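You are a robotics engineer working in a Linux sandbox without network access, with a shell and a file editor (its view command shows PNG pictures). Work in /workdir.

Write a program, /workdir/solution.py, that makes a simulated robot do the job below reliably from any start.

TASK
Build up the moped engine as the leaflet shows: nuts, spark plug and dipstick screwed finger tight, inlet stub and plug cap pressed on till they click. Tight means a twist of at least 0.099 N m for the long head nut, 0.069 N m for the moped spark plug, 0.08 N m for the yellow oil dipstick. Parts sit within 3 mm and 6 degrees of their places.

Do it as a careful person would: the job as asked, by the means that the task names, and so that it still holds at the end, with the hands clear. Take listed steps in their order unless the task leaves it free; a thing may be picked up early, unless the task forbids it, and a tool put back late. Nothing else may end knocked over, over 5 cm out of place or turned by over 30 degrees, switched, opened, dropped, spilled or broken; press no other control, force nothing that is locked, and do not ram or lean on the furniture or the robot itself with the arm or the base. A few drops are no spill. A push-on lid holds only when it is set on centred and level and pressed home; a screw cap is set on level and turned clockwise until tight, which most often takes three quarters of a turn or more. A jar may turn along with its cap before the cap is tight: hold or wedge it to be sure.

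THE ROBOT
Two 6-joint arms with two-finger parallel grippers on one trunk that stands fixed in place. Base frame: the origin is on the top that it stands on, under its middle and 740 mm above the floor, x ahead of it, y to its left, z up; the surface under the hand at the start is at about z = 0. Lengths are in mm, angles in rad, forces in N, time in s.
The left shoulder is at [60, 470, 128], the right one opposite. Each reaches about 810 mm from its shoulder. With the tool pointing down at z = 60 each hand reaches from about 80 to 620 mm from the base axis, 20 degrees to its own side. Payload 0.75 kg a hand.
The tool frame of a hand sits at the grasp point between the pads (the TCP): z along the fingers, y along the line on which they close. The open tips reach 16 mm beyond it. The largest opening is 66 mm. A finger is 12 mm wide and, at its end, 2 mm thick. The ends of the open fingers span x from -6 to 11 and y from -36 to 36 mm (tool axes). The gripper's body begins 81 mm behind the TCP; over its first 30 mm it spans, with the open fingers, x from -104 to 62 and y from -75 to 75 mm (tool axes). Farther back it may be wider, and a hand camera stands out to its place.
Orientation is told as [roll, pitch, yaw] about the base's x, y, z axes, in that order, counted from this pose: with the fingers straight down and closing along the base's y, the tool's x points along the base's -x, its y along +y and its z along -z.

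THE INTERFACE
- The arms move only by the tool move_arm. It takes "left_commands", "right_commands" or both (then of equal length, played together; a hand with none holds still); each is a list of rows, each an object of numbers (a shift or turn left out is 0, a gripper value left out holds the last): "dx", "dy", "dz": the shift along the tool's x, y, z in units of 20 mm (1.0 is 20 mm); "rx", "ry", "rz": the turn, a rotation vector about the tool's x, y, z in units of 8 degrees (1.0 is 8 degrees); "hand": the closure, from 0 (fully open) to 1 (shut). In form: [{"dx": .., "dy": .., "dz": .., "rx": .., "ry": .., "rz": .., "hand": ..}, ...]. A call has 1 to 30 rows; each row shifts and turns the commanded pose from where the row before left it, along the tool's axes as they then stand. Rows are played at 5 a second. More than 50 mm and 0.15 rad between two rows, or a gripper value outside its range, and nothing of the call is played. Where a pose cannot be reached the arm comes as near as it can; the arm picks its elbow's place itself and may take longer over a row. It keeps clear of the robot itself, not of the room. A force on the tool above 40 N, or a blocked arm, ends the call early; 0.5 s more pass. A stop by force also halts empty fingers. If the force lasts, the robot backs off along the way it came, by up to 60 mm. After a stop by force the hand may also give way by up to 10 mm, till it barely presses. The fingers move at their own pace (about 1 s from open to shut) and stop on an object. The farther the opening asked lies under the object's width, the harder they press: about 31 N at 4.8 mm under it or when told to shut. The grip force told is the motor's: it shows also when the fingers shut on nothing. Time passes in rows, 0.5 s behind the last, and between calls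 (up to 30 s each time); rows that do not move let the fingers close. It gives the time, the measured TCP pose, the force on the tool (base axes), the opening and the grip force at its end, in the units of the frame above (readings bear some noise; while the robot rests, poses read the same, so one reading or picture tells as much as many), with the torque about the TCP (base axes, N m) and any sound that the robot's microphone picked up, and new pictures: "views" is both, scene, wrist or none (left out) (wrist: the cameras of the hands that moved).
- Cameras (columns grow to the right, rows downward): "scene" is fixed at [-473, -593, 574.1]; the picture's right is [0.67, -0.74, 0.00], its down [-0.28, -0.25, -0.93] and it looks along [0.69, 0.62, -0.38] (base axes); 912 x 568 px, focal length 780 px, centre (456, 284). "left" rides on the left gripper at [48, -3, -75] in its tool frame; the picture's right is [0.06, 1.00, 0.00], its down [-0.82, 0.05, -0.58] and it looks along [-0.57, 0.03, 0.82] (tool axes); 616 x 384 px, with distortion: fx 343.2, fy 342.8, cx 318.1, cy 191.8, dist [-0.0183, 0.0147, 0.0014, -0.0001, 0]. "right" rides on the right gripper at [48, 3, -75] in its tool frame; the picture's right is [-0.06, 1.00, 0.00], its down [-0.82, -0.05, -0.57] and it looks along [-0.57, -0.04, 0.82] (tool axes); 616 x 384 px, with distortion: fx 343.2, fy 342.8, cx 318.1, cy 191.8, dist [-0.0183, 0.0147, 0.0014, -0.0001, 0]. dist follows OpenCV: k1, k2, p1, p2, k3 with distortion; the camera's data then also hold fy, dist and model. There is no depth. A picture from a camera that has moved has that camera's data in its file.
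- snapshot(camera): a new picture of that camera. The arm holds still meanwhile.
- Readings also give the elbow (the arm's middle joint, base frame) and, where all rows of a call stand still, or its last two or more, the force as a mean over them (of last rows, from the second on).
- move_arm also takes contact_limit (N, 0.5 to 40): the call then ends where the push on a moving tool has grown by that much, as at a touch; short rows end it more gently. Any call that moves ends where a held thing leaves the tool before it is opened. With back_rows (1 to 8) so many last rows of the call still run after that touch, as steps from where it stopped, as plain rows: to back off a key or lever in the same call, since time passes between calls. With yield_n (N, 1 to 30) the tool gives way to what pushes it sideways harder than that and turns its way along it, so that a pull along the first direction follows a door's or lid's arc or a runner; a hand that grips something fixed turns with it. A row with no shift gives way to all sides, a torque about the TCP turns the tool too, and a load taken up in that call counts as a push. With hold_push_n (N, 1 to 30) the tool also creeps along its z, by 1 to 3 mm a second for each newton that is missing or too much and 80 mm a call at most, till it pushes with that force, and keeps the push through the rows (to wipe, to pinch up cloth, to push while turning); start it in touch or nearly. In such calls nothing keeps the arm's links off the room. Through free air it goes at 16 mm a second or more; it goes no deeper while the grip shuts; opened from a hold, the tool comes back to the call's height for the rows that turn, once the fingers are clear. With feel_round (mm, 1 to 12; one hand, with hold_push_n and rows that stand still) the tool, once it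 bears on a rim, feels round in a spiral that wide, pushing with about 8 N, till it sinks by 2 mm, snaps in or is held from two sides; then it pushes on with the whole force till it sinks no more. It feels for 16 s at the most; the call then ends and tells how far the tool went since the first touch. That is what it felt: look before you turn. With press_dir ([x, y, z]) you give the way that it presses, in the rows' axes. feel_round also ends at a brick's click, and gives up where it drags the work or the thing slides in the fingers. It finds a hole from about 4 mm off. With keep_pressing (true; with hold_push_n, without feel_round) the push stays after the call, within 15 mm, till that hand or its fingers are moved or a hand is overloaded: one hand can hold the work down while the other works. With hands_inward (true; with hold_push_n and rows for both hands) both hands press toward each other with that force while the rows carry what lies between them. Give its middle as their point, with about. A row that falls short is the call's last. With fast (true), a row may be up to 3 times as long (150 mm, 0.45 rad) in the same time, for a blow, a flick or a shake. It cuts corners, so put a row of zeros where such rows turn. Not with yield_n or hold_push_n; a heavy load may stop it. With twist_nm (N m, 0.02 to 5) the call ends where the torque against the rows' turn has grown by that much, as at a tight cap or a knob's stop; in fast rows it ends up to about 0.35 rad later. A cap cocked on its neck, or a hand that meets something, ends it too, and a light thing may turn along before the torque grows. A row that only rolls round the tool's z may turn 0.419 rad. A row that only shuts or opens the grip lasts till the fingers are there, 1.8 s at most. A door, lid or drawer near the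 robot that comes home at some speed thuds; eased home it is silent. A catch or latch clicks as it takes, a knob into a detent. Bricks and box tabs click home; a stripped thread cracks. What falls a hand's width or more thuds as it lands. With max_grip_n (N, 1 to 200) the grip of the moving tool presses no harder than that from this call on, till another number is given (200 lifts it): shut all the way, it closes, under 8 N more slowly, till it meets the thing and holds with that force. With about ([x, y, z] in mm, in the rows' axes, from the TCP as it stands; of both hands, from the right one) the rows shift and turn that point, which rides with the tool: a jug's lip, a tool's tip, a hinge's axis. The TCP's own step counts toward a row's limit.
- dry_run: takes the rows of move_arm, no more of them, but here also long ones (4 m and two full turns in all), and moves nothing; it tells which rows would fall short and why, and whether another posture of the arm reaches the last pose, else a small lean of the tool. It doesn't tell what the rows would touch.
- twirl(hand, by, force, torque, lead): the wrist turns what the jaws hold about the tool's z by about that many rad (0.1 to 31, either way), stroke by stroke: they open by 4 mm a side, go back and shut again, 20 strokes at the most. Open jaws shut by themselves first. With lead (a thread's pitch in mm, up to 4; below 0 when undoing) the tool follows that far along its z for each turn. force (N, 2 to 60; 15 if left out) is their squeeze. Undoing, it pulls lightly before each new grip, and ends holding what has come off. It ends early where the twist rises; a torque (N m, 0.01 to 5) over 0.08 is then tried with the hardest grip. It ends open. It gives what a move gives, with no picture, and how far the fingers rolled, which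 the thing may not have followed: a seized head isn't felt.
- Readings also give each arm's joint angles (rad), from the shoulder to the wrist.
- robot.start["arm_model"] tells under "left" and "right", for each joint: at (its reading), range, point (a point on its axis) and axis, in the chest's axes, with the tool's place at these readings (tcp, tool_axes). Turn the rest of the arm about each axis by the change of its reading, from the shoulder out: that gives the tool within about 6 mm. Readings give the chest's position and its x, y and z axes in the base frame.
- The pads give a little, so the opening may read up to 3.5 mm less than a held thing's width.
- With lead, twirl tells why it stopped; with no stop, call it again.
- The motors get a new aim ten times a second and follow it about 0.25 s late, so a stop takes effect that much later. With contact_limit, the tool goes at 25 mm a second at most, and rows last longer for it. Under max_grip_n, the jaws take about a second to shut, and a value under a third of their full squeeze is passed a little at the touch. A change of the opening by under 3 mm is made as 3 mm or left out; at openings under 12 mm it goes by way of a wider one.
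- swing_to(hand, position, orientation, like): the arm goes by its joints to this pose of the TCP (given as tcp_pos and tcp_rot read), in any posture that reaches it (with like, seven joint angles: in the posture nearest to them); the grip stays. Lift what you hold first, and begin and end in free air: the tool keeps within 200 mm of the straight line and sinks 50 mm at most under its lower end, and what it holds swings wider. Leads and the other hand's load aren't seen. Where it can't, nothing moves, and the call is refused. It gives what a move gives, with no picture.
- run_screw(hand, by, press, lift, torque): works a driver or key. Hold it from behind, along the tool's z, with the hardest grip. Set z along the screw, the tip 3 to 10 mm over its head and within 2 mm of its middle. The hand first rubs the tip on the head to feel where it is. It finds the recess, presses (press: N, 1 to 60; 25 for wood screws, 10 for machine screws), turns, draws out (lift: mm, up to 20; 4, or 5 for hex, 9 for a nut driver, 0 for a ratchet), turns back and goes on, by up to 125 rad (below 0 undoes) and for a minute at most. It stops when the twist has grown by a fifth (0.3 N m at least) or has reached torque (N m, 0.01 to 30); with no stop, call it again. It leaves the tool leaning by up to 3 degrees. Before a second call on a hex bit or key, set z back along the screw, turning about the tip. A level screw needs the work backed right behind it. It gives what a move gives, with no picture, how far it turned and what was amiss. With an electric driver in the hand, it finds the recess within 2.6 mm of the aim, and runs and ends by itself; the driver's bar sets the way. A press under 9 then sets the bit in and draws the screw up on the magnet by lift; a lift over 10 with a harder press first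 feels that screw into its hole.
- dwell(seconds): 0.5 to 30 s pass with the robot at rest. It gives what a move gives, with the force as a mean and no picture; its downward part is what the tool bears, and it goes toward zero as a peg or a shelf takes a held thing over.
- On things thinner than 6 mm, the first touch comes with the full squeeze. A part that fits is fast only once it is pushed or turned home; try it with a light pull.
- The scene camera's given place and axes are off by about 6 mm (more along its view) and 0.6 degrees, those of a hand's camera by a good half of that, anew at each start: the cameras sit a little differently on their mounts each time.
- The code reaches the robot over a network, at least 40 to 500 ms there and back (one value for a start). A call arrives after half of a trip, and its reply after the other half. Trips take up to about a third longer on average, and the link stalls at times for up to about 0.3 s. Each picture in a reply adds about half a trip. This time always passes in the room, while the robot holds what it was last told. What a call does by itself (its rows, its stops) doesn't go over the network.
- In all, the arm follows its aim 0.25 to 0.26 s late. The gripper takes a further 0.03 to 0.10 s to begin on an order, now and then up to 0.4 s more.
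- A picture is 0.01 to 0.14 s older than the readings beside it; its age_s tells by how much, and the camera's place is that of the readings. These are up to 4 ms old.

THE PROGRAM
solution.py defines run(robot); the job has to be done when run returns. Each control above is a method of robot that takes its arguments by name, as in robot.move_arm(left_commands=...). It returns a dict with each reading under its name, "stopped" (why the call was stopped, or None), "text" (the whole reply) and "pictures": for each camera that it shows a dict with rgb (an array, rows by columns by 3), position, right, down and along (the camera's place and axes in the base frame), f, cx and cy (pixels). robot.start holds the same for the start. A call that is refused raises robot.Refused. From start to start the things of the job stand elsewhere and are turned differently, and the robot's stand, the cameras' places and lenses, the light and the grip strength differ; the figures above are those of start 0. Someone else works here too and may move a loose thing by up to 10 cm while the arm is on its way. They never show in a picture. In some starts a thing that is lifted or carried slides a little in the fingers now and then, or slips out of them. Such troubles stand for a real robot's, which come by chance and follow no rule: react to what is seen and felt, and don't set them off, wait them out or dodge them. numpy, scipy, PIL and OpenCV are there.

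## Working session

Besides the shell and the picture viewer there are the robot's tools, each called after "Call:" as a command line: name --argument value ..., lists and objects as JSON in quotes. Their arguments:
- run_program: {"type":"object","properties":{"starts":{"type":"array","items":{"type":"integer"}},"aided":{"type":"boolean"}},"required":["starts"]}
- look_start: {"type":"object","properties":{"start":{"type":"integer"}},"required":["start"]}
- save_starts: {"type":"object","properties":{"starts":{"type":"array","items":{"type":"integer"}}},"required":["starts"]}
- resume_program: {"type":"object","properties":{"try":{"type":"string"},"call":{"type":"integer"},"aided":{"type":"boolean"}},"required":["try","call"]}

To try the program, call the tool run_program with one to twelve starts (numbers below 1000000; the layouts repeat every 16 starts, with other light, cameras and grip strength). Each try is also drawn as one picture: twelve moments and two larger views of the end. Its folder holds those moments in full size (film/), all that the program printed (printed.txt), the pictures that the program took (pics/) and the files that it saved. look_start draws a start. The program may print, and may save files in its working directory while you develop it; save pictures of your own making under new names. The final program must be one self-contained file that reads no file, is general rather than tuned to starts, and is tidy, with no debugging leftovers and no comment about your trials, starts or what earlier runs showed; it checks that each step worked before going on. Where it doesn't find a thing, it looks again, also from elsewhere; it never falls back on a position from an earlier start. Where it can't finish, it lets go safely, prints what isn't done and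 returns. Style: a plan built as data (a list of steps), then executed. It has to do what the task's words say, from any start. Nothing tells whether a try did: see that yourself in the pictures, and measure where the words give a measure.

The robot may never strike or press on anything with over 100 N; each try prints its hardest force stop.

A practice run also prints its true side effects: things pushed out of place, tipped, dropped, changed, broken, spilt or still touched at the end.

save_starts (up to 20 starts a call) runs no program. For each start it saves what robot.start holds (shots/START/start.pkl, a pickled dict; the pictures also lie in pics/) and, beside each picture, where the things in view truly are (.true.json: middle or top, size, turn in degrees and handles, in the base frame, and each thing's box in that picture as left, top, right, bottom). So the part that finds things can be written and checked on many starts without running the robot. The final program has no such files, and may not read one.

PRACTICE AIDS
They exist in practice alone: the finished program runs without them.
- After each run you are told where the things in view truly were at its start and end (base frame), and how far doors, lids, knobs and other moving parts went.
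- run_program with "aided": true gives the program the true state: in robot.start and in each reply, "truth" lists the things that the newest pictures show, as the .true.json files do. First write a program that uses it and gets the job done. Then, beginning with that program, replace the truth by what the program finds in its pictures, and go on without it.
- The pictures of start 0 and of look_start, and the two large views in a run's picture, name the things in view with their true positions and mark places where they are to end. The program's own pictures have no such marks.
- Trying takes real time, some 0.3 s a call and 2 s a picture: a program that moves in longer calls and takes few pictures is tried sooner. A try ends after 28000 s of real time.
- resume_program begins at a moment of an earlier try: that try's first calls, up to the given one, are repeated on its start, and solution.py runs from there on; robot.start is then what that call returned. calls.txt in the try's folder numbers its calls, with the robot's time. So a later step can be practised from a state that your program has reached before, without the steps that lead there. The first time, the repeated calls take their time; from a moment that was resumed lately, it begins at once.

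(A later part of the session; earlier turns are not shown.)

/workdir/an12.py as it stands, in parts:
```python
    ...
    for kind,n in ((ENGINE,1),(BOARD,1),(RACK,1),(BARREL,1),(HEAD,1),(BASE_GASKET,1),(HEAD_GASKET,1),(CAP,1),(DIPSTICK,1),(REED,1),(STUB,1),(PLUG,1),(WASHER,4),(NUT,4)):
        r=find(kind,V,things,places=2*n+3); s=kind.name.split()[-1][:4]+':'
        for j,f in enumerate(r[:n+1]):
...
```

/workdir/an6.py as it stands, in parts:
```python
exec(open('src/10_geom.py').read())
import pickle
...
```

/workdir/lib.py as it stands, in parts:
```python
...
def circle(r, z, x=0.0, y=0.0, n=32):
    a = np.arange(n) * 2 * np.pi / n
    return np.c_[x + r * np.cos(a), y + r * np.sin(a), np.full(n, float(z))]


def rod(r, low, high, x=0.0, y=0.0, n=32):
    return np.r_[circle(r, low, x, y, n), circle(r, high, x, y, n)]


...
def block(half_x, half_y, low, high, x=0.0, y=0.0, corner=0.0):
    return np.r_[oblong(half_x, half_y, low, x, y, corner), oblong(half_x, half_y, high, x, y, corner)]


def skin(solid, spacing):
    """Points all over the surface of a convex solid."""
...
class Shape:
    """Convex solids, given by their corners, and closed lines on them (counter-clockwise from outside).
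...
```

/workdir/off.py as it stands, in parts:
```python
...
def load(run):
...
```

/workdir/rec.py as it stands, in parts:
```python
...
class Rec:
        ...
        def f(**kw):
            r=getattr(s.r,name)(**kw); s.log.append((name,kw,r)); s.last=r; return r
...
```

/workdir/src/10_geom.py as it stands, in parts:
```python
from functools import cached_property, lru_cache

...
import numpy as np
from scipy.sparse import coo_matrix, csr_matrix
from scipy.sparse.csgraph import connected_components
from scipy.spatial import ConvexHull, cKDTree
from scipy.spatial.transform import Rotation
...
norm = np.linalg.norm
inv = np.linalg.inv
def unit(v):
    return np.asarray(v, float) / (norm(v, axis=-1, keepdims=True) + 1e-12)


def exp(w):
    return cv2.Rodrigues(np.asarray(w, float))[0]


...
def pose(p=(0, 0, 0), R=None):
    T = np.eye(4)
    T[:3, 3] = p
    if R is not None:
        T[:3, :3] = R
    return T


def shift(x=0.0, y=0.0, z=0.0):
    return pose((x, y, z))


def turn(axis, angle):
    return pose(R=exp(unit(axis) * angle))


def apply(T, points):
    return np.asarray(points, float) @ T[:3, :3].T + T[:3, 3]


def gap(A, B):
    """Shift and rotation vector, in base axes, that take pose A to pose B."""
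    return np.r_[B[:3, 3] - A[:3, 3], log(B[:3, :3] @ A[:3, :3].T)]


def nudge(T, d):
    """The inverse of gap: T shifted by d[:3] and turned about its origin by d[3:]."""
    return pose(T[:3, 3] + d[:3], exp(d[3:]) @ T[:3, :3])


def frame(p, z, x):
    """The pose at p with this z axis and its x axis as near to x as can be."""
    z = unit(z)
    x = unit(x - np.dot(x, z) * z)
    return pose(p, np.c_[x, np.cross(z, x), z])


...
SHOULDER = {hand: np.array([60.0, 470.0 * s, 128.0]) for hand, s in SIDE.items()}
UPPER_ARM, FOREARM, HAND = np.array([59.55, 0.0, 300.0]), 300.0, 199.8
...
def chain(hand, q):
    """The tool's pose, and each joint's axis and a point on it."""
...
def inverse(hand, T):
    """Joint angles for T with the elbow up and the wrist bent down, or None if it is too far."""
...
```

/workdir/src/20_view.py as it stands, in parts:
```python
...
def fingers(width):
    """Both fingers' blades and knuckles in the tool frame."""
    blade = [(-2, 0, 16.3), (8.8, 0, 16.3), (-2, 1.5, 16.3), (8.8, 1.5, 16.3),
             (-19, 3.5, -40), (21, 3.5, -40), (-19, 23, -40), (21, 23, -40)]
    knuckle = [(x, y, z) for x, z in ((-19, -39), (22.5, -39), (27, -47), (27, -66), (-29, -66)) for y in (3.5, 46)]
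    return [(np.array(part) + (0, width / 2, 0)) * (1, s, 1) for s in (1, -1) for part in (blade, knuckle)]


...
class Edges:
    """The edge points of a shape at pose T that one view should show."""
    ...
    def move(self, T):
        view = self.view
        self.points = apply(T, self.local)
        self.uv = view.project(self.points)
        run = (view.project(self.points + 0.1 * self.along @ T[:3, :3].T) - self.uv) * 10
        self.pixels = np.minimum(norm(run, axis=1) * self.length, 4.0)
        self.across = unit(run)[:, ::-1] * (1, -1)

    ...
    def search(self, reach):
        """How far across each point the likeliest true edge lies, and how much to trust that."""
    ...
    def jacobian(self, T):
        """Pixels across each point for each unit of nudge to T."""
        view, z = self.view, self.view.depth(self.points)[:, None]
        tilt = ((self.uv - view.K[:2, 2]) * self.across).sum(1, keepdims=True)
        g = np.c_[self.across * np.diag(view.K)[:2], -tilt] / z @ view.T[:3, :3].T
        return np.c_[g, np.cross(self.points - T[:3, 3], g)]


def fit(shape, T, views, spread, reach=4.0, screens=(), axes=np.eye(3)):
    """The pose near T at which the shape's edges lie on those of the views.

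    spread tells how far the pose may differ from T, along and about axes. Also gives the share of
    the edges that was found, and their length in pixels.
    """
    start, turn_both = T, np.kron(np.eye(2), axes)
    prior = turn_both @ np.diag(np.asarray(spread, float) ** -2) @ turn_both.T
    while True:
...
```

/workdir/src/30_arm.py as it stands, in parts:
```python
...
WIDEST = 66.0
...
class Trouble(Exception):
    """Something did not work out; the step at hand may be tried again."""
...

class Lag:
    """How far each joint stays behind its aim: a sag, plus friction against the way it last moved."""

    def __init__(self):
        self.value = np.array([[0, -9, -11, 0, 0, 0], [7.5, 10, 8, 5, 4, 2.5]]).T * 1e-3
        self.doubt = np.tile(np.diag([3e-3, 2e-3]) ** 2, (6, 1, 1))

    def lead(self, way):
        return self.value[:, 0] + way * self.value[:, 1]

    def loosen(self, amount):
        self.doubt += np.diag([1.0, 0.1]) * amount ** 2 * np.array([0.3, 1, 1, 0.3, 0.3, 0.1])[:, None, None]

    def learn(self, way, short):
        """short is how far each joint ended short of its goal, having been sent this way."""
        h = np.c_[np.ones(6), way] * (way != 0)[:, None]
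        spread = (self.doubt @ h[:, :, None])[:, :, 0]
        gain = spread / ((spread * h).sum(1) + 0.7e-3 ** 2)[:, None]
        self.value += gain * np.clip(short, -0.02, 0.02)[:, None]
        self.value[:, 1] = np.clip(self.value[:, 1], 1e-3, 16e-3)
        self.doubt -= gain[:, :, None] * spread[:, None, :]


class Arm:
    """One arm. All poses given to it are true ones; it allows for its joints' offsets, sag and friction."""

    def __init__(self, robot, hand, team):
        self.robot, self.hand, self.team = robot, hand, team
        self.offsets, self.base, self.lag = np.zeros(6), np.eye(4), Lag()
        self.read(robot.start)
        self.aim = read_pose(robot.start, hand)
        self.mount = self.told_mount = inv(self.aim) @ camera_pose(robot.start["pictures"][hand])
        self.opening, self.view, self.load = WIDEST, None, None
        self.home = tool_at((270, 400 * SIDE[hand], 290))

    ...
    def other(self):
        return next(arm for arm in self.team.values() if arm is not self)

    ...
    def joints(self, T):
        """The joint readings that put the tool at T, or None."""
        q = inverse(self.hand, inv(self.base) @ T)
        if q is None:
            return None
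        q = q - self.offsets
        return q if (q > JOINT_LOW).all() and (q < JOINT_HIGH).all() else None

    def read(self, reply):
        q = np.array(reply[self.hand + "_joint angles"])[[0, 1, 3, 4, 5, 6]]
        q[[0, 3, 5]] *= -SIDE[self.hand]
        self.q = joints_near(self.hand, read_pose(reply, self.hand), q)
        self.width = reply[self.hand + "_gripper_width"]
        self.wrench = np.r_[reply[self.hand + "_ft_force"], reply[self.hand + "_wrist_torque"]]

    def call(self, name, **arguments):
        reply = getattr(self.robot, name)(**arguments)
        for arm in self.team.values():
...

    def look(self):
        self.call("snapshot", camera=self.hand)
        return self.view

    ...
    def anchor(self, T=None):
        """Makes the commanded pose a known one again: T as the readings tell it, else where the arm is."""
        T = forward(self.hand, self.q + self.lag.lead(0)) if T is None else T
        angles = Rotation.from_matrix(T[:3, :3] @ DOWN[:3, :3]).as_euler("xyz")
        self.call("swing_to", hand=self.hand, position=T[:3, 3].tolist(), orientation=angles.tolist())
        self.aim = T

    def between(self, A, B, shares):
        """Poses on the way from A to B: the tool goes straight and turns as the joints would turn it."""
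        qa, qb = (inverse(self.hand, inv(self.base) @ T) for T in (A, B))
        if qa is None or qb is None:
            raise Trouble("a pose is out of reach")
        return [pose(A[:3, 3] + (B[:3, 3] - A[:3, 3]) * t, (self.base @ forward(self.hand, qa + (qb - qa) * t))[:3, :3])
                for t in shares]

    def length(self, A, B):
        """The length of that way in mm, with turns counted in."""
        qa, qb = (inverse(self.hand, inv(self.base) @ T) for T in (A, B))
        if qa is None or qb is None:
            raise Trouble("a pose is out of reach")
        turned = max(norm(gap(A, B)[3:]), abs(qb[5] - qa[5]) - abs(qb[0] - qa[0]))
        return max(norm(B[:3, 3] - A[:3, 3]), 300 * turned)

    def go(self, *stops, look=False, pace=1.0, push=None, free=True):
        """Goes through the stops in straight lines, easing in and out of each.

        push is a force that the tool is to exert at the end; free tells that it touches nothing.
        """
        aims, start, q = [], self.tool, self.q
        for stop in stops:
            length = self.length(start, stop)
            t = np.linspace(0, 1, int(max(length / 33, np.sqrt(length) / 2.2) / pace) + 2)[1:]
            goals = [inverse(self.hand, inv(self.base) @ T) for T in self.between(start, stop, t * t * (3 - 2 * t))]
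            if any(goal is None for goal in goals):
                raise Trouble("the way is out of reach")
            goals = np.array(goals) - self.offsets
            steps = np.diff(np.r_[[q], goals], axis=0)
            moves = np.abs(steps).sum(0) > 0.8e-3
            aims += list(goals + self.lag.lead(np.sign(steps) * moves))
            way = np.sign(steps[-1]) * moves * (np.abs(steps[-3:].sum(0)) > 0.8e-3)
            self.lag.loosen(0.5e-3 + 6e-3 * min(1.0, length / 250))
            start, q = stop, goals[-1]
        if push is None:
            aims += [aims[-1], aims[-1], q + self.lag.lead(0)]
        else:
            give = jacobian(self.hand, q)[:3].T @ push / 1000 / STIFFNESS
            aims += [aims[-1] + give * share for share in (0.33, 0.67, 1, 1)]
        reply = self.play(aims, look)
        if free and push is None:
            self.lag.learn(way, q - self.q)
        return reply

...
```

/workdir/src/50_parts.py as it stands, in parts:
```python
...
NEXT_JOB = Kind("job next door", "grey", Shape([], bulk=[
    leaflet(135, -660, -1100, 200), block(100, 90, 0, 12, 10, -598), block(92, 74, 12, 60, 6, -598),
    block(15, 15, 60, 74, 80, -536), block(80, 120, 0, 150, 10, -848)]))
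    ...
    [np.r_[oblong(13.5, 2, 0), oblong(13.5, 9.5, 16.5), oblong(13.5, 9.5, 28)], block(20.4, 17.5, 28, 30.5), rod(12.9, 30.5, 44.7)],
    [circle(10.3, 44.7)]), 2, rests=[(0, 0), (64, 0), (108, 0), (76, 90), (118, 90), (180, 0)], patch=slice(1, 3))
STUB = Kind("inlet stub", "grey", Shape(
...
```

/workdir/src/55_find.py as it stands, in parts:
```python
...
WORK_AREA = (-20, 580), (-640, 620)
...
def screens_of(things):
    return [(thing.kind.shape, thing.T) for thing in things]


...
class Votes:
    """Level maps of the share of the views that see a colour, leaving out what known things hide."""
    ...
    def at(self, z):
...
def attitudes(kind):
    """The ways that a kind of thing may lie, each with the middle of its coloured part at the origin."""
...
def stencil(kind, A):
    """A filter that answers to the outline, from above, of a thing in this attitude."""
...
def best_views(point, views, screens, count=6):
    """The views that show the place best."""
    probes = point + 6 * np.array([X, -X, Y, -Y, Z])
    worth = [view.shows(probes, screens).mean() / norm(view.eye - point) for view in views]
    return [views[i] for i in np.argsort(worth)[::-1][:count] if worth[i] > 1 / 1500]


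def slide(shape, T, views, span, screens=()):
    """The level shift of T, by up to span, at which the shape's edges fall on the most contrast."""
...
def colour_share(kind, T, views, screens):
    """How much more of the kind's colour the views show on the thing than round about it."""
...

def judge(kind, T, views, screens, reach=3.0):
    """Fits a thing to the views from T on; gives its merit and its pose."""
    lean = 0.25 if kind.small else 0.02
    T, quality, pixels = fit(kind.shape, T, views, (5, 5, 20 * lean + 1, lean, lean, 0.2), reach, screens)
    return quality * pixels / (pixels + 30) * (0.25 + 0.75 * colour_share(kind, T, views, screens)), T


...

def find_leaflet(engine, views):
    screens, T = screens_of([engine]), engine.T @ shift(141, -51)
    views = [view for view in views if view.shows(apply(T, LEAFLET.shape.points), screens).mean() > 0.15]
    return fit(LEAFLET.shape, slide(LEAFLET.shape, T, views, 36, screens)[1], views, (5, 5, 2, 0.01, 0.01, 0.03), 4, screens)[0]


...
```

View /tmp/m.png

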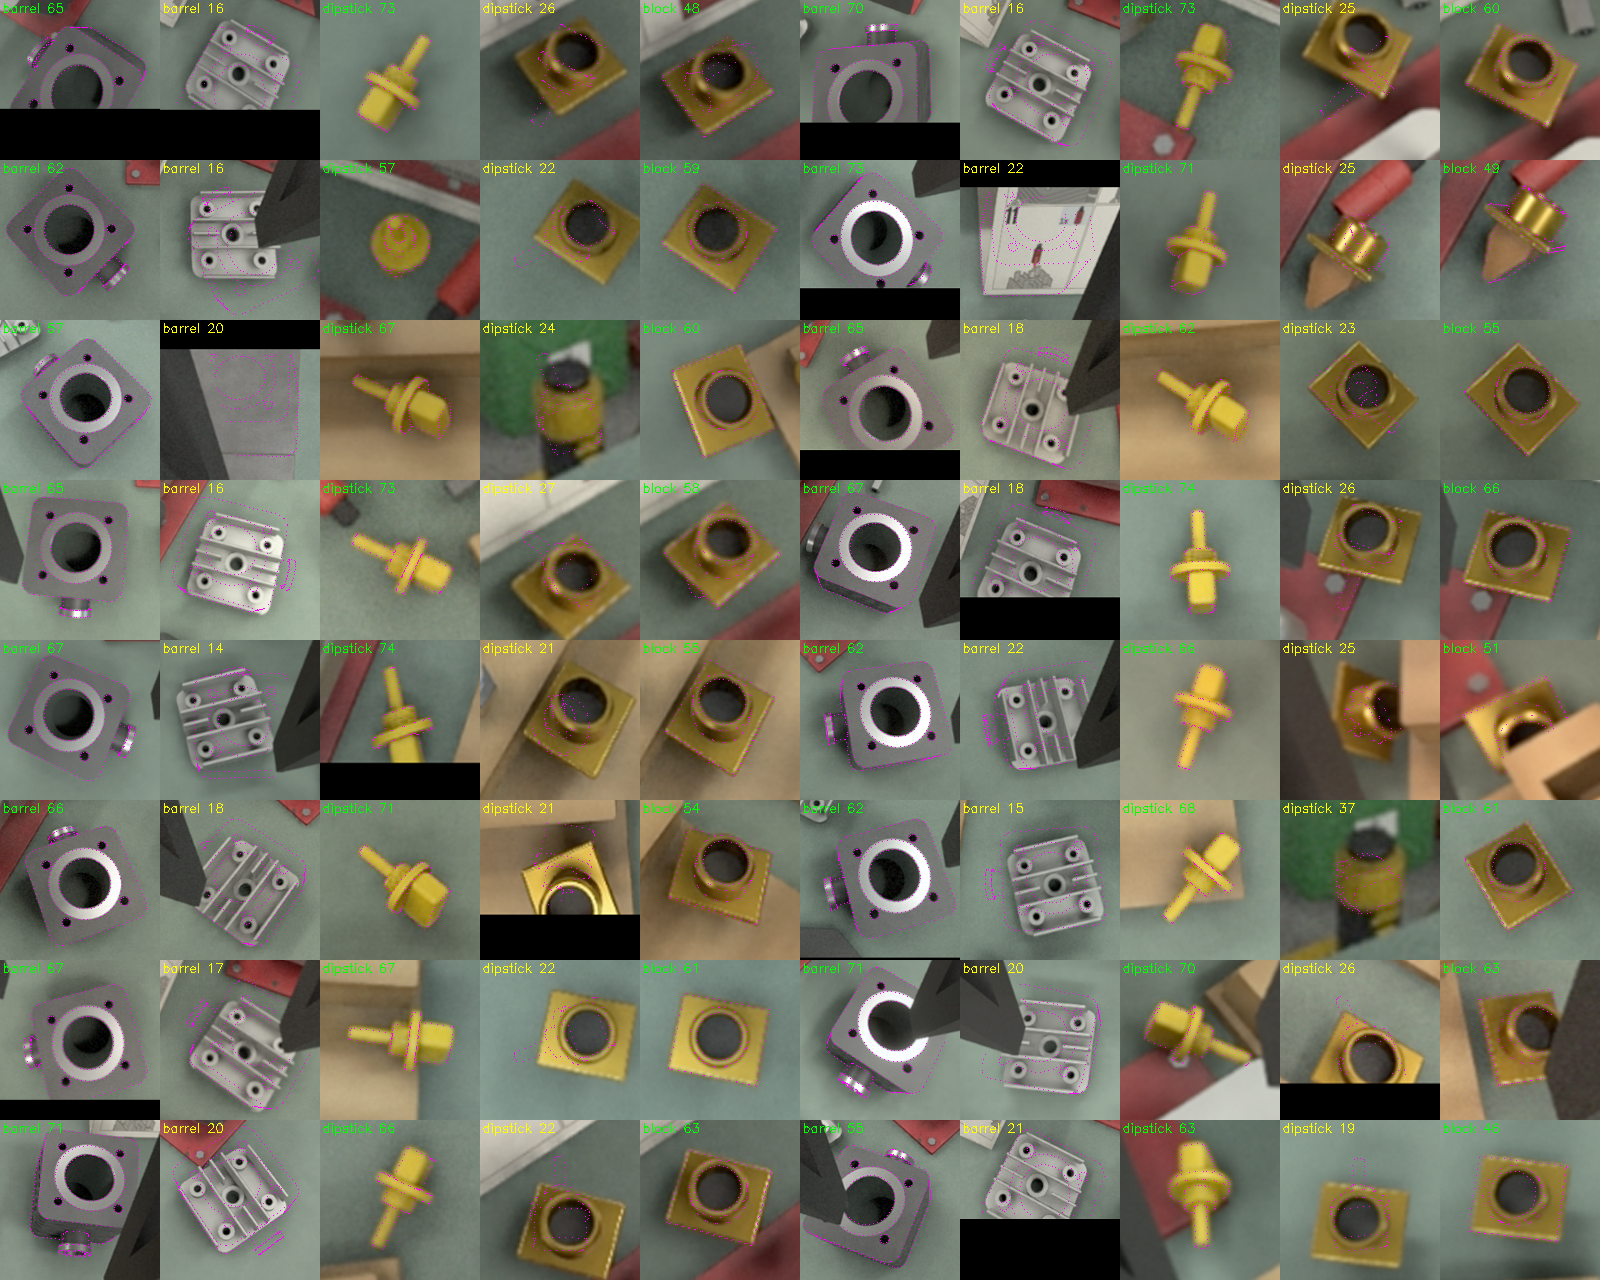

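```bash
cd /workdir
python3 - <<'E'
s=open('src/20_view.py').read()
a=s.index("def fit(")
s=s[:a]+'''def fit(shape, T, views, spread, reach=4.0, screens=(), axes=np.eye(3), pivot=None):
    """The pose near T at which the shape's edges lie on those of the views.

    spread tells how far the pose may differ from T, along and about axes through the shape's point pivot.
    Also gives the share of the edges that was found, and their length in pixels.
    """
    pivot = pose(shape.middle if pivot is None else pivot)
    start, turn_both = T @ pivot, np.kron(np.eye(2), axes)
    prior = turn_both @ np.diag(np.asarray(spread, float) ** -2) @ turn_both.T
    while True:
        seen = [e for e in (Edges(shape, T, view, screens) for view in views) if len(e.uv)]
        for _ in range(3):
            H, b = prior.copy(), -prior @ gap(start, T @ pivot)
            for e in seen:
                d, trust = e.search(reach)
                J = e.jacobian(T @ pivot)
                w = e.pixels * trust / (1 + (d / reach) ** 2) ** 2 / (8 * reach ** 2)
                H += J.T @ (J * w[:, None])
                b += J.T @ (d * w)
            T = nudge(T @ pivot, np.linalg.solve(H, b)) @ inv(pivot)
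            for e in seen:
                e.move(T)
        if reach <= 0.8:
            break
        reach = max(0.8, reach / 1.7)
    found = total = 0.0
    for e in seen:
        d, trust = e.search(1.0)
        found += (e.pixels * trust * np.exp(-0.5 * (d / 0.9) ** 2)).sum()
        total += e.pixels.sum()
    return T, found / (total + 30), total
'''
open('src/20_view.py','w').write(s)
s=open('src/55_find.py').read()
a=s.index("def judge("); b=s.index("def find_leaflet")
s=s[:a]+'''class Sighting:
    """A thing fitted to views from T on. merit tells how well it fits, and weight how much it explains."""

    def __init__(self, kind, T, views, screens, reach=3.0):
        lean = 0.25 if kind.small else 0.02
        spread = (5, 5, 20 * lean + 1, lean, lean, 0.2)
        self.T, quality, pixels = fit(kind.shape, T, views, spread, reach, screens)
        self.merit = quality * (0.25 + 0.75 * colour_share(kind, self.T, views, screens))
        self.weight = (self.merit - 0.2) * pixels
        self.middle = apply(self.T, kind.shape.middle)


def weightiest(kind, poses, views, screens, reach=3.0):
    """The best of the fits that start from these poses, and from the turns that look nearly like it."""
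    best = max((Sighting(kind, T, views, screens, reach) for T in poses), key=lambda s: s.weight)
    turned = [best.T @ turn(Z, 2 * np.pi * k / kind.nearly) for k in range(1, kind.nearly // max(kind.turns, 1))]
    return max([best] + [Sighting(kind, T, views, screens, reach) for T in turned], key=lambda s: s.weight)


def find(kind, views, things, area=WORK_AREA, places=5):
    """Sightings of a kind of thing besides the known things, the best first."""
    votes, screens, guesses, found = Votes(kind.colour, views, things, area), screens_of(things), [], []
    for A in attitudes(kind):
        lowest, kernel = apply(A, kind.shape.corners)[:, 2].min(), stencil(kind, A)
        for floor in kind.floors:
            answer = cv2.filter2D(votes.at(floor - lowest), -1, kernel)
            peaks = np.flatnonzero((answer == cv2.dilate(answer, np.ones((9, 9)))) & (answer > 0.12))
            guesses += [(answer.flat[i], shift(votes.x.flat[i], votes.y.flat[i], floor - lowest), A)
                        for i in peaks[np.argsort(-answer.flat[peaks])[:2 * places]]]
    guesses.sort(key=lambda guess: -guess[0])
    guesses = [guess for guess in guesses if guess[0] > 0.4 * guesses[0][0]]
    size = kind.shape.radius
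    while guesses and len(found) < places:
        best, place = guesses[0][0], guesses[0][1][:3, 3]
        here = [norm(P[:2, 3] - place[:2]) < min(size, 30) for _, P, _ in guesses]
        poses = [P @ A for (answer, P, A), near in zip(guesses, here) if near and answer > 0.65 * best][:80]
        guesses = [guess for guess, near in zip(guesses, here) if not near]
        seen_by = best_views(place + Z * (0 if kind.small else kind.height / 2), views, screens)
        unlike = []
        for _, T in sorted((slide(kind.shape, T, seen_by[:3], min(4 + size / 8, 13), screens) for T in poses), key=lambda s: -s[0]):
            if all(norm(gap(T, U) / np.repeat((7, 0.5), 3)) > 1 for U in unlike):
                unlike.append(T)
        found.append(weightiest(kind, unlike[:5], seen_by, screens))
    found.sort(key=lambda s: -s.merit)
    return [s for i, s in enumerate(found) if all(norm(s.middle - other.middle) > 0.8 * size for other in found[:i])]


'''+s[b:]
open('src/55_find.py','w').write(s)
s=open('src/50_parts.py').read()
s=s.replace("[circle(10.3, 44.7)]), 2, rests","[circle(10.3, 44.7)]), 2, 4, rests")
open('src/50_parts.py','w').write(s)
s=open('an12.py').read()
s=s.replace("r=find(kind,V,things,places=2*n+3);","r=[(f.merit,f.T) for f in find(kind,V,things,places=2*n+3)];")
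open('an12.py','w').write(s)

s=open('src/30_arm.py').read()
a=s.index("class Lag:"); b=s.index("class Arm:")
s=s[:a]+'''class Lag:
    """How far each joint stays behind its aim: a sag, plus friction against the way it last moved."""

    def __init__(self):
        self.value = np.array([[0, -12, -10, 0, 0, 0], [6.5, 9.5, 8.5, 4, 3, 4]]).T * 1e-3
        self.doubt = np.tile(np.diag([3e-3, 2e-3]) ** 2, (6, 1, 1))

    @staticmethod
    def terms(q, way):
        """The shoulder's sag grows with the arm's reach."""
        reach = UPPER_ARM[0] * np.cos(q[1]) + UPPER_ARM[2] * np.sin(q[1]) + FOREARM * np.sin(q[1] + q[2])
        return np.c_[[1, (reach - 110) / 240, 1, 1, 1, 1], way * np.ones(6)]

    def lead(self, q, way=0):
        return (self.terms(q, way) * self.value).sum(1)

    def loosen(self, amount):
        self.doubt += np.diag([1.0, 0.1]) * amount ** 2 * np.array([0.3, 1, 1, 0.3, 0.3, 0.3])[:, None, None]

    def learn(self, q, way, short, noise):
        """short is how far each joint ended short of its goal q, having been sent this way."""
        h = self.terms(q, way) * (way != 0)[:, None]
        spread = (self.doubt @ h[:, :, None])[:, :, 0]
        gain = spread / ((spread * h).sum(1) + noise ** 2)[:, None]
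        self.value += gain * np.clip(short, -0.02, 0.02)[:, None]
        self.value[:, 1] = np.clip(self.value[:, 1], 1.5e-3, 16e-3)
        self.doubt -= gain[:, :, None] * spread[:, None, :]


'''+s[b:]
s=s.replace("""        self.read(robot.start)
        self.aim""","""        self.opening, self.view, self.gains = WIDEST, None, np.ones(3, np.float32)
        self.load = self.held = self.grip = None
        self.read(robot.start)
        self.aim""").replace("        self.opening, self.view, self.load = WIDEST, None, None\n","")
s=s.replace("""reply[self.hand + "_wrist_torque"]]
""","""reply[self.hand + "_wrist_torque"]]
        if self.load:
            self.load.T = self.tool @ self.held
""")
s=s.replace("self.q + self.lag.lead(0)) if","self.q + self.lag.lead(self.q)) if")
s=s.replace("aims += list(goals + self.lag.lead(np.sign(steps) * moves))","aims += [goal + self.lag.lead(goal, np.sign(step) * moves) for goal, step in zip(goals, steps)]")
s=s.replace("self.lag.loosen(0.5e-3 + 6e-3 * min(1.0, length / 250))","self.lag.loosen(0.7e-3 + 2.5e-3 * min(1.0, length / 150))")
s=s.replace("q + self.lag.lead(0)]","q + self.lag.lead(q)]").replace("self.lag.learn(way, q - self.q)","self.lag.learn(q, way, q - self.q, 0.7e-3 + 2.5e-3 * min(1.0, length / 100))")
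s=s.replace('''    def look(self):''','''    def preview(self, T):
        """The view that the camera would have with the tool at T, but for its picture."""
        view = copy(self.view)
        view.q, view.width = self.joints(T), round(self.opening)
        view.place()
        return view

    def look(self):''')
open('src/30_arm.py','w').write(s)
s=open('src/10_geom.py').read()
s=s.replace("from functools","from copy import copy\nfrom functools").replace("coo_matrix, csr_matrix","coo_matrix").replace("ConvexHull, cKDTree","ConvexHull")
open('src/10_geom.py','w').write(s)
E
cat > src/60_room.py <<'E'


# ---------------------------------------------------------- room to move in

HAND_SHAPE = [block(36, 75, -100, -81), block(13.5, 14, -100, -68, x=48.5), block(40, 25, -150, -95, x=-72),
              block(32, 32, -200, -100)]
AMPLE = 25.0


@lru_cache(maxsize=48)
def hand_clouds(opening):
    """Points all over the pieces of the hand, blades first, and the extra room that each piece is given."""
    solids = fingers(opening)
    return [(skin(solid, 2.5), 0) for solid in solids[::2]] + [(skin(solid, 7), 4) for solid in solids[1::2] + HAND_SHAPE]


@lru_cache(maxsize=48)
def hand_shape(opening):
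    return Shape([], bulk=fingers(opening) + HAND_SHAPE)


LINK = Shape([], bulk=[rod(40, -30, 330, n=8)])


def arm_shapes(arm):
    """The arm's links and hand as they stand, each with its pose."""
    _, _, (_, shoulder, elbow, _, wrist, _) = chain(arm.hand, arm.q)
    links = [(LINK, frame(a, b - a, np.cross(Z, wrist - shoulder))) for a, b in ((shoulder, elbow), (elbow, wrist))]
    return links + [(hand_shape(round(arm.width)), arm.tool)]


class Space:
    """The table, and shapes (each with its pose) that a hand has to keep clear of."""

    def __init__(self, shapes, table=True):
        solids = [apply(T, solid) for shape, T in shapes for solid in shape.solids]
        self.faces = [faces @ inv(T) for shape, T in shapes for faces in shape.faces]
        self.low, self.high = np.array([s.min(0) for s in solids]), np.array([s.max(0) for s in solids])
        self.floor = 0 if table else -np.inf

    def clearance(self, T, clouds):
        """How near the clouds come to anything with the tool at T; below zero they cut into it."""
        room = AMPLE
        for cloud, extra in clouds:
            points = T[:3, :3] @ cloud.T + T[:3, 3:]
            low, high = points.min(1), points.max(1)
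            room = min(room, low[2] - self.floor - extra)
            apart = np.maximum(self.low - high, low - self.high).max(1)
            for k in np.flatnonzero(apart < max(room + extra, 0)):
                outside = (self.faces[k][:, :3] @ points + self.faces[k][:, 3:]).max(0)
                room = min(room, max(outside.min(), apart[k]) - extra)
        return room


def carried(arm, opening=None):
    """The clouds of the arm's hand and of what it holds."""
    if arm.load:
        return hand_clouds(round(arm.width)) + [(apply(arm.held, arm.load.kind.shape.cloud), 0)]
    return hand_clouds(round(arm.opening if opening is None else opening))


def route(arm, goal, space, clouds):
    """Stops that take the tool to the goal, clear of everything."""
    start = arm.tool
    ends = [(T, space.clearance(T, clouds)) for T in (start, goal)]

    def clear(A, B):
        count = int(arm.length(A, B) / 12) + 2
        for T in arm.between(A, B, np.arange(1, count + 1) / count):
            needed = min(14, *(room - 1.5 + 0.12 * norm(T[:3, 3] - end[:3, 3]) for end, room in ends))
            q = inverse(arm.hand, inv(arm.base) @ T)
            if q is None or not 0.25 < q[4] < 2.2 or space.clearance(T, clouds) < needed:
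                return False
        return True

    def raised(T, z):
        """T lifted toward that height, and drawn in and leant outward where the arm needs it."""
        outward = unit((T[:3, 3] - SHOULDER[arm.hand]) * (1, 1, 0))
        for give in (0, 0.1, 0.2, 0.35, 0.5):
            U = nudge(T, np.r_[Z * max(z - T[2, 3], 0) - outward * give * 60, np.cross(outward, Z) * give])
            if arm.joints(U) is not None:
                return U
        return T

    def ways():
        backed = [[T @ shift(z=-50)] if arm.joints(T @ shift(z=-50)) is not None else [] for T in (start, goal)]
        plain = [[], backed[0], backed[1], backed[0] + backed[1]]
        for z in (max(start[2, 3], goal[2, 3]), 130, 200, 270, 330):
            up, down = raised(start, z), raised(goal, z)
            plain += [[up], [down], [up, down], backed[0] + [down], [up] + backed[1], [up, arm.home, down]]
        yield from sorted(plain, key=lambda way: sum(arm.length(A, B) + 50 for A, B in zip([start] + way, way + [goal])))
        random = np.random.default_rng(0)
        for _ in range(150):
            via = nudge(arm.between(start, goal, [random.random()])[0], random.normal((0, 0, 90, 0, 0, 0), (80,) * 3 + (0.25,) * 3))
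            if arm.joints(via) is not None:
                yield from ([via], [raised(start, via[2, 3]), via], [raised(start, via[2, 3]), via, raised(goal, via[2, 3])])

    for way in ways():
        stops = [T for before, T in zip([start] + way, way) if norm(gap(before, T)) > 1e-6 and norm(gap(T, goal)) > 1e-6] + [goal]
        if all(clear(A, B) for A, B in zip([start] + stops, stops)):
            return stops
    raise Trouble(f"the {arm.hand} hand finds no clear way")
E
python3 build.py; export OMP_NUM_THREADS=1 OPENBLAS_NUM_THREADS=1; (python3 an12.py 0 1 2 3 4 5 6 7 > /tmp/o1 2>&1 & python3 an12.py 8 9 10 11 12 13 14 15 > /tmp/o2 2>&1; wait) > /dev/null 2>&1 &
```

```text
(no output)
```

```bash
cd /workdir && ls && ls src exp runs && cat /tmp/o1 /tmp/o2 | tail -150
```

```text
__pycache__
an1.py
an10.py
an11.py
an12.py
an2.py
an3.py
an4.py
an5.py
an6.py
an7.py
an8.py
an9.py
build.py
dev.py
exp
lib.py
mont.py
off.py
pics
rec.py
runs
sfm.py
shots
show.py
solution.py
src
start0
exp:
e1.py
e2.py
e3.py

runs:
002_start3
003_start0
004_start0
005_start0
006_start0
007_start0
008_start0
009_start0
009_start1
010_start1
011_start0
011_start1
011_start2
011_start3
011_start4
011_start5
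011_start6
011_start7
012_start10
012_start11
012_start12
012_start13
012_start14
012_start15
012_start8
012_start9

src:
10_geom.py
15_shape.py
20_view.py
30_arm.py
40_calib.py
50_parts.py
55_find.py
60_room.py
0 35s engi:25 boar:59 rack:54 barr:65/16 head:54/4 gask:58 gask:57 cap:69 dips:73/25 bloc:48/25 stub:51/14 plug:57/12 wash:68,67,66,66 nut:58,44,40,40/31 [ 0.6 -0.2 -0.2 -0.1 -0.  23.6 30.3 20.1 20.  20.1 19.6  6.6  6.7  7.3 15.4]
1 34s engi:28 boar:47/0 rack:52/0 barr:62/17 head:64 gask:60 gask:54 cap:68 dips:57/21 bloc:59 stub:41/6 plug:47/19 wash:62,62,60,56 nut:44,42,39,38/16 [ 0.2 -0.3 -0.6  0.5  0.2 23.6 29.2 19.  19.3 19.1 19.1 16.4  7.5  8.4  7.3]
2 34s engi:28 boar:54/19 rack:51 barr:57/20 head:52/11 gask:52 gask:49 cap:66 dips:67/25 bloc:59/34 stub:58/25 plug:52/17 wash:71,70,61,60 nut:50,49,46,46/22 [ 0.3  0.2  1.  -0.5 -1.  25.2 31.  19.7 19.9 20.2 20.2  6.3 16.7  8.1  6.1]
3 32s engi:29 boar:53 rack:54 barr:65/18 head:51/9 gask:61 gask:54 cap:74 dips:73/27 bloc:58/11 stub:49/26 plug:60/17 wash:67,67,58,57 nut:52,41,41,39/22 [ 0.6 -0.2 -0.4  0.1 -0.1 23.4 30.1 18.8 18.9 18.5 18.9  5.5  4.9  5.8 17.4]
4 32s engi:28 boar:54/0 rack:53/0 barr:67/13 head:54/6 gask:59 gask:56 cap:79 dips:74/21 bloc:55 stub:49!(210,-89)/12 plug:57/26 wash:67!(225,-151),66,65,61 nut:68,56,55,40/19 [ 0.5 -0.3 -0.5  0.2  0.2 23.4 30.5 20.7 20.2 19.9 19.5  5.5  7.4  6.2  7.8]
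5 34s engi:26 boar:57 rack:53 barr:66/18 head:56/7 gask:59 gask:56 cap:71 dips:70/20 bloc:54 stub:55/25 plug:59/17 wash:66,64,62,57 nut:57,51,48,39/37 [ 0.1 -0.1 -0.8 -0.1  0.9 24.  30.3 20.2 19.9 19.3 19.2 17.7  7.8  5.7 18.5]
6 32s engi:27 boar:54 rack:52 barr:67/17 head:54/9 gask:56 gask:55 cap:82 dips:67/22 bloc:61 stub:51/11 plug:53/21 wash:70,69,58,54 nut:73,51,42,37/19 [ 0.5 -0.4 -0.6  0.3  0.2 23.4 30.6 19.7 19.8 19.3 19.2  6.4  6.6  5.7  7.2]
7 34s engi:28 boar:52 rack:60 barr:71/20 head:60 gask:58 gask:58 cap:68 dips:67/22 bloc:64 stub:47/10 plug:52/17 wash:64,57,54,53 nut:51,45,43,40/27 [ 0.2  0.   0.   0.2 -0.4 24.  31.  20.2 19.8 20.1 19.5  5.3  5.4 18.5 19.1]
8 36s engi:30 boar:58 rack:56 barr:70/16 head:57/7 gask:57 gask:55 cap:57 dips:73/24 bloc:60/16 stub:57/26 plug:56/23 wash:69,67,59,57 nut:51,47,38,32/25!(48,-217) [ 0.5 -0.1 -0.  -0.4  0.1 23.5 30.8 19.7 19.6 19.5 19.4 17.4  5.8  7.7  7.2]
9 39s engi:28 boar:60 rack:62 barr:72/20 head:52/20 gask:58 gask:59 cap:57 dips:71/27 bloc:48/10 stub:53/22 plug:55/24 wash:69,66,65,64 nut:56,48,44,41/36 [ 0.5 -0.3 -0.2  0.2 -0.1 24.1 30.7 19.2 19.4 19.3 19.3  6.5  6.   5.9 17.7]
10 32s engi:26 boar:51 rack:53 barr:65/18 head:56/14 gask:57 gask:55 cap:72 dips:62/22 bloc:55 stub:51/16 plug:57/23 wash:63,63,60,54 nut:57,47,41,36/20 [ 0.1 -0.2 -0.1  0.7 -0.5 23.5 29.8 18.7 18.6 18.4 18.5  4.8  6.   5.5  6.8]
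11 32s engi:31 boar:58/18 rack:58 barr:65/18 head:61/13 gask:60 gask:60 cap:71 dips:75/25 bloc:66/13 stub:63/7 plug:60/14 wash:67,66,62,57 nut:53,45,40,35/32 [ 0.5 -0.1 -0.3 -0.4  0.3 24.  30.5 20.5 20.6 20.5 20.4  4.7  7.5  7.5  7.3]
12 31s engi:27 boar:59/0 rack:62 barr:62/22 head:54 gask:55 gask:56 cap:62 dips:66/25 bloc:49 stub:46/14 plug:55/13 wash:68,67,65,64 nut:51,46,37,35/19 [ 0.6 -0.2 -0.2 -0.2  0.1 24.8 29.8 19.  19.4 19.8 19.3  6.7  6.7 18.4  3.9]
13 43s engi:27 boar:56 rack:55 barr:62/15 head:56/20 gask:55 gask:52 cap:61/17 dips:68/36 bloc:61/35 stub:57/22 plug:55/23 wash:68,64,63,59 nut:53,43,37,37/31 [ 0.4 -0.3 -0.5  0.3  0.1 23.9 30.5 20.4 20.2 20.9 20.   9.6 17.8  6.9  7.8]
14 32s engi:27 boar:59/0 rack:64/0 barr:71/18 head:61 gask:57 gask:58 cap:61 dips:70/26 bloc:63 stub:53/19 plug:57/21 wash:66,65,64,60 nut:66,50,42,35/18 [ 0.6 -0.3 -0.3  0.1  0.  24.1 30.5 19.  19.2 19.2 19.6 15.4 18.   4.7  5.9]
15 37s engi:24 boar:53/0 rack:57/0 barr:55/21 head:65/12 gask:59 gask:53 cap:66 dips:63/19 bloc:46 stub:51/15 plug:48/16 wash:60,57,57,51!(224,-226) nut:45,37,35,33/23 [-0.2 -0.2 -0.8  0.5  0.7 21.8 31.1 19.3 19.8 20.  19.2  7.5  6.   7.3  7.3]
```

```bash
cd /workdir && cat build.py && cat rec.py && wc -l src/*
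```

```text
import sys,glob
src=''.join(open(f).read() for f in sorted(glob.glob('/workdir/src/*.py')))
open('/workdir/lib.py','w').write(src)
if len(sys.argv)>1 and sys.argv[1]!='final':
    open('/workdir/solution.py','w').write(src+open('/workdir/rec.py').read()+open(sys.argv[1]).read())
elif len(sys.argv)>1: open('/workdir/solution.py','w').write(src)


# ---- development only
import pickle, time, traceback
np.set_printoptions(suppress=True,linewidth=200,precision=2)
class Rec:
    def __init__(s,robot):
        s.r=robot; s.start=robot.start; s.Refused=robot.Refused; s.log=[('start',{},dict(robot.start))]; s.last=robot.start
    def __getattr__(s,name):
        def f(**kw):
            r=getattr(s.r,name)(**kw); s.log.append((name,kw,r)); s.last=r; return r
        return f
    def save(s): pickle.dump(s.log,open('log.pkl','wb'))
  145 src/10_geom.py
   96 src/15_shape.py
  165 src/20_view.py
  212 src/30_arm.py
   86 src/40_calib.py
   85 src/50_parts.py
  203 src/55_find.py
  102 src/60_room.py
 1094 total
```

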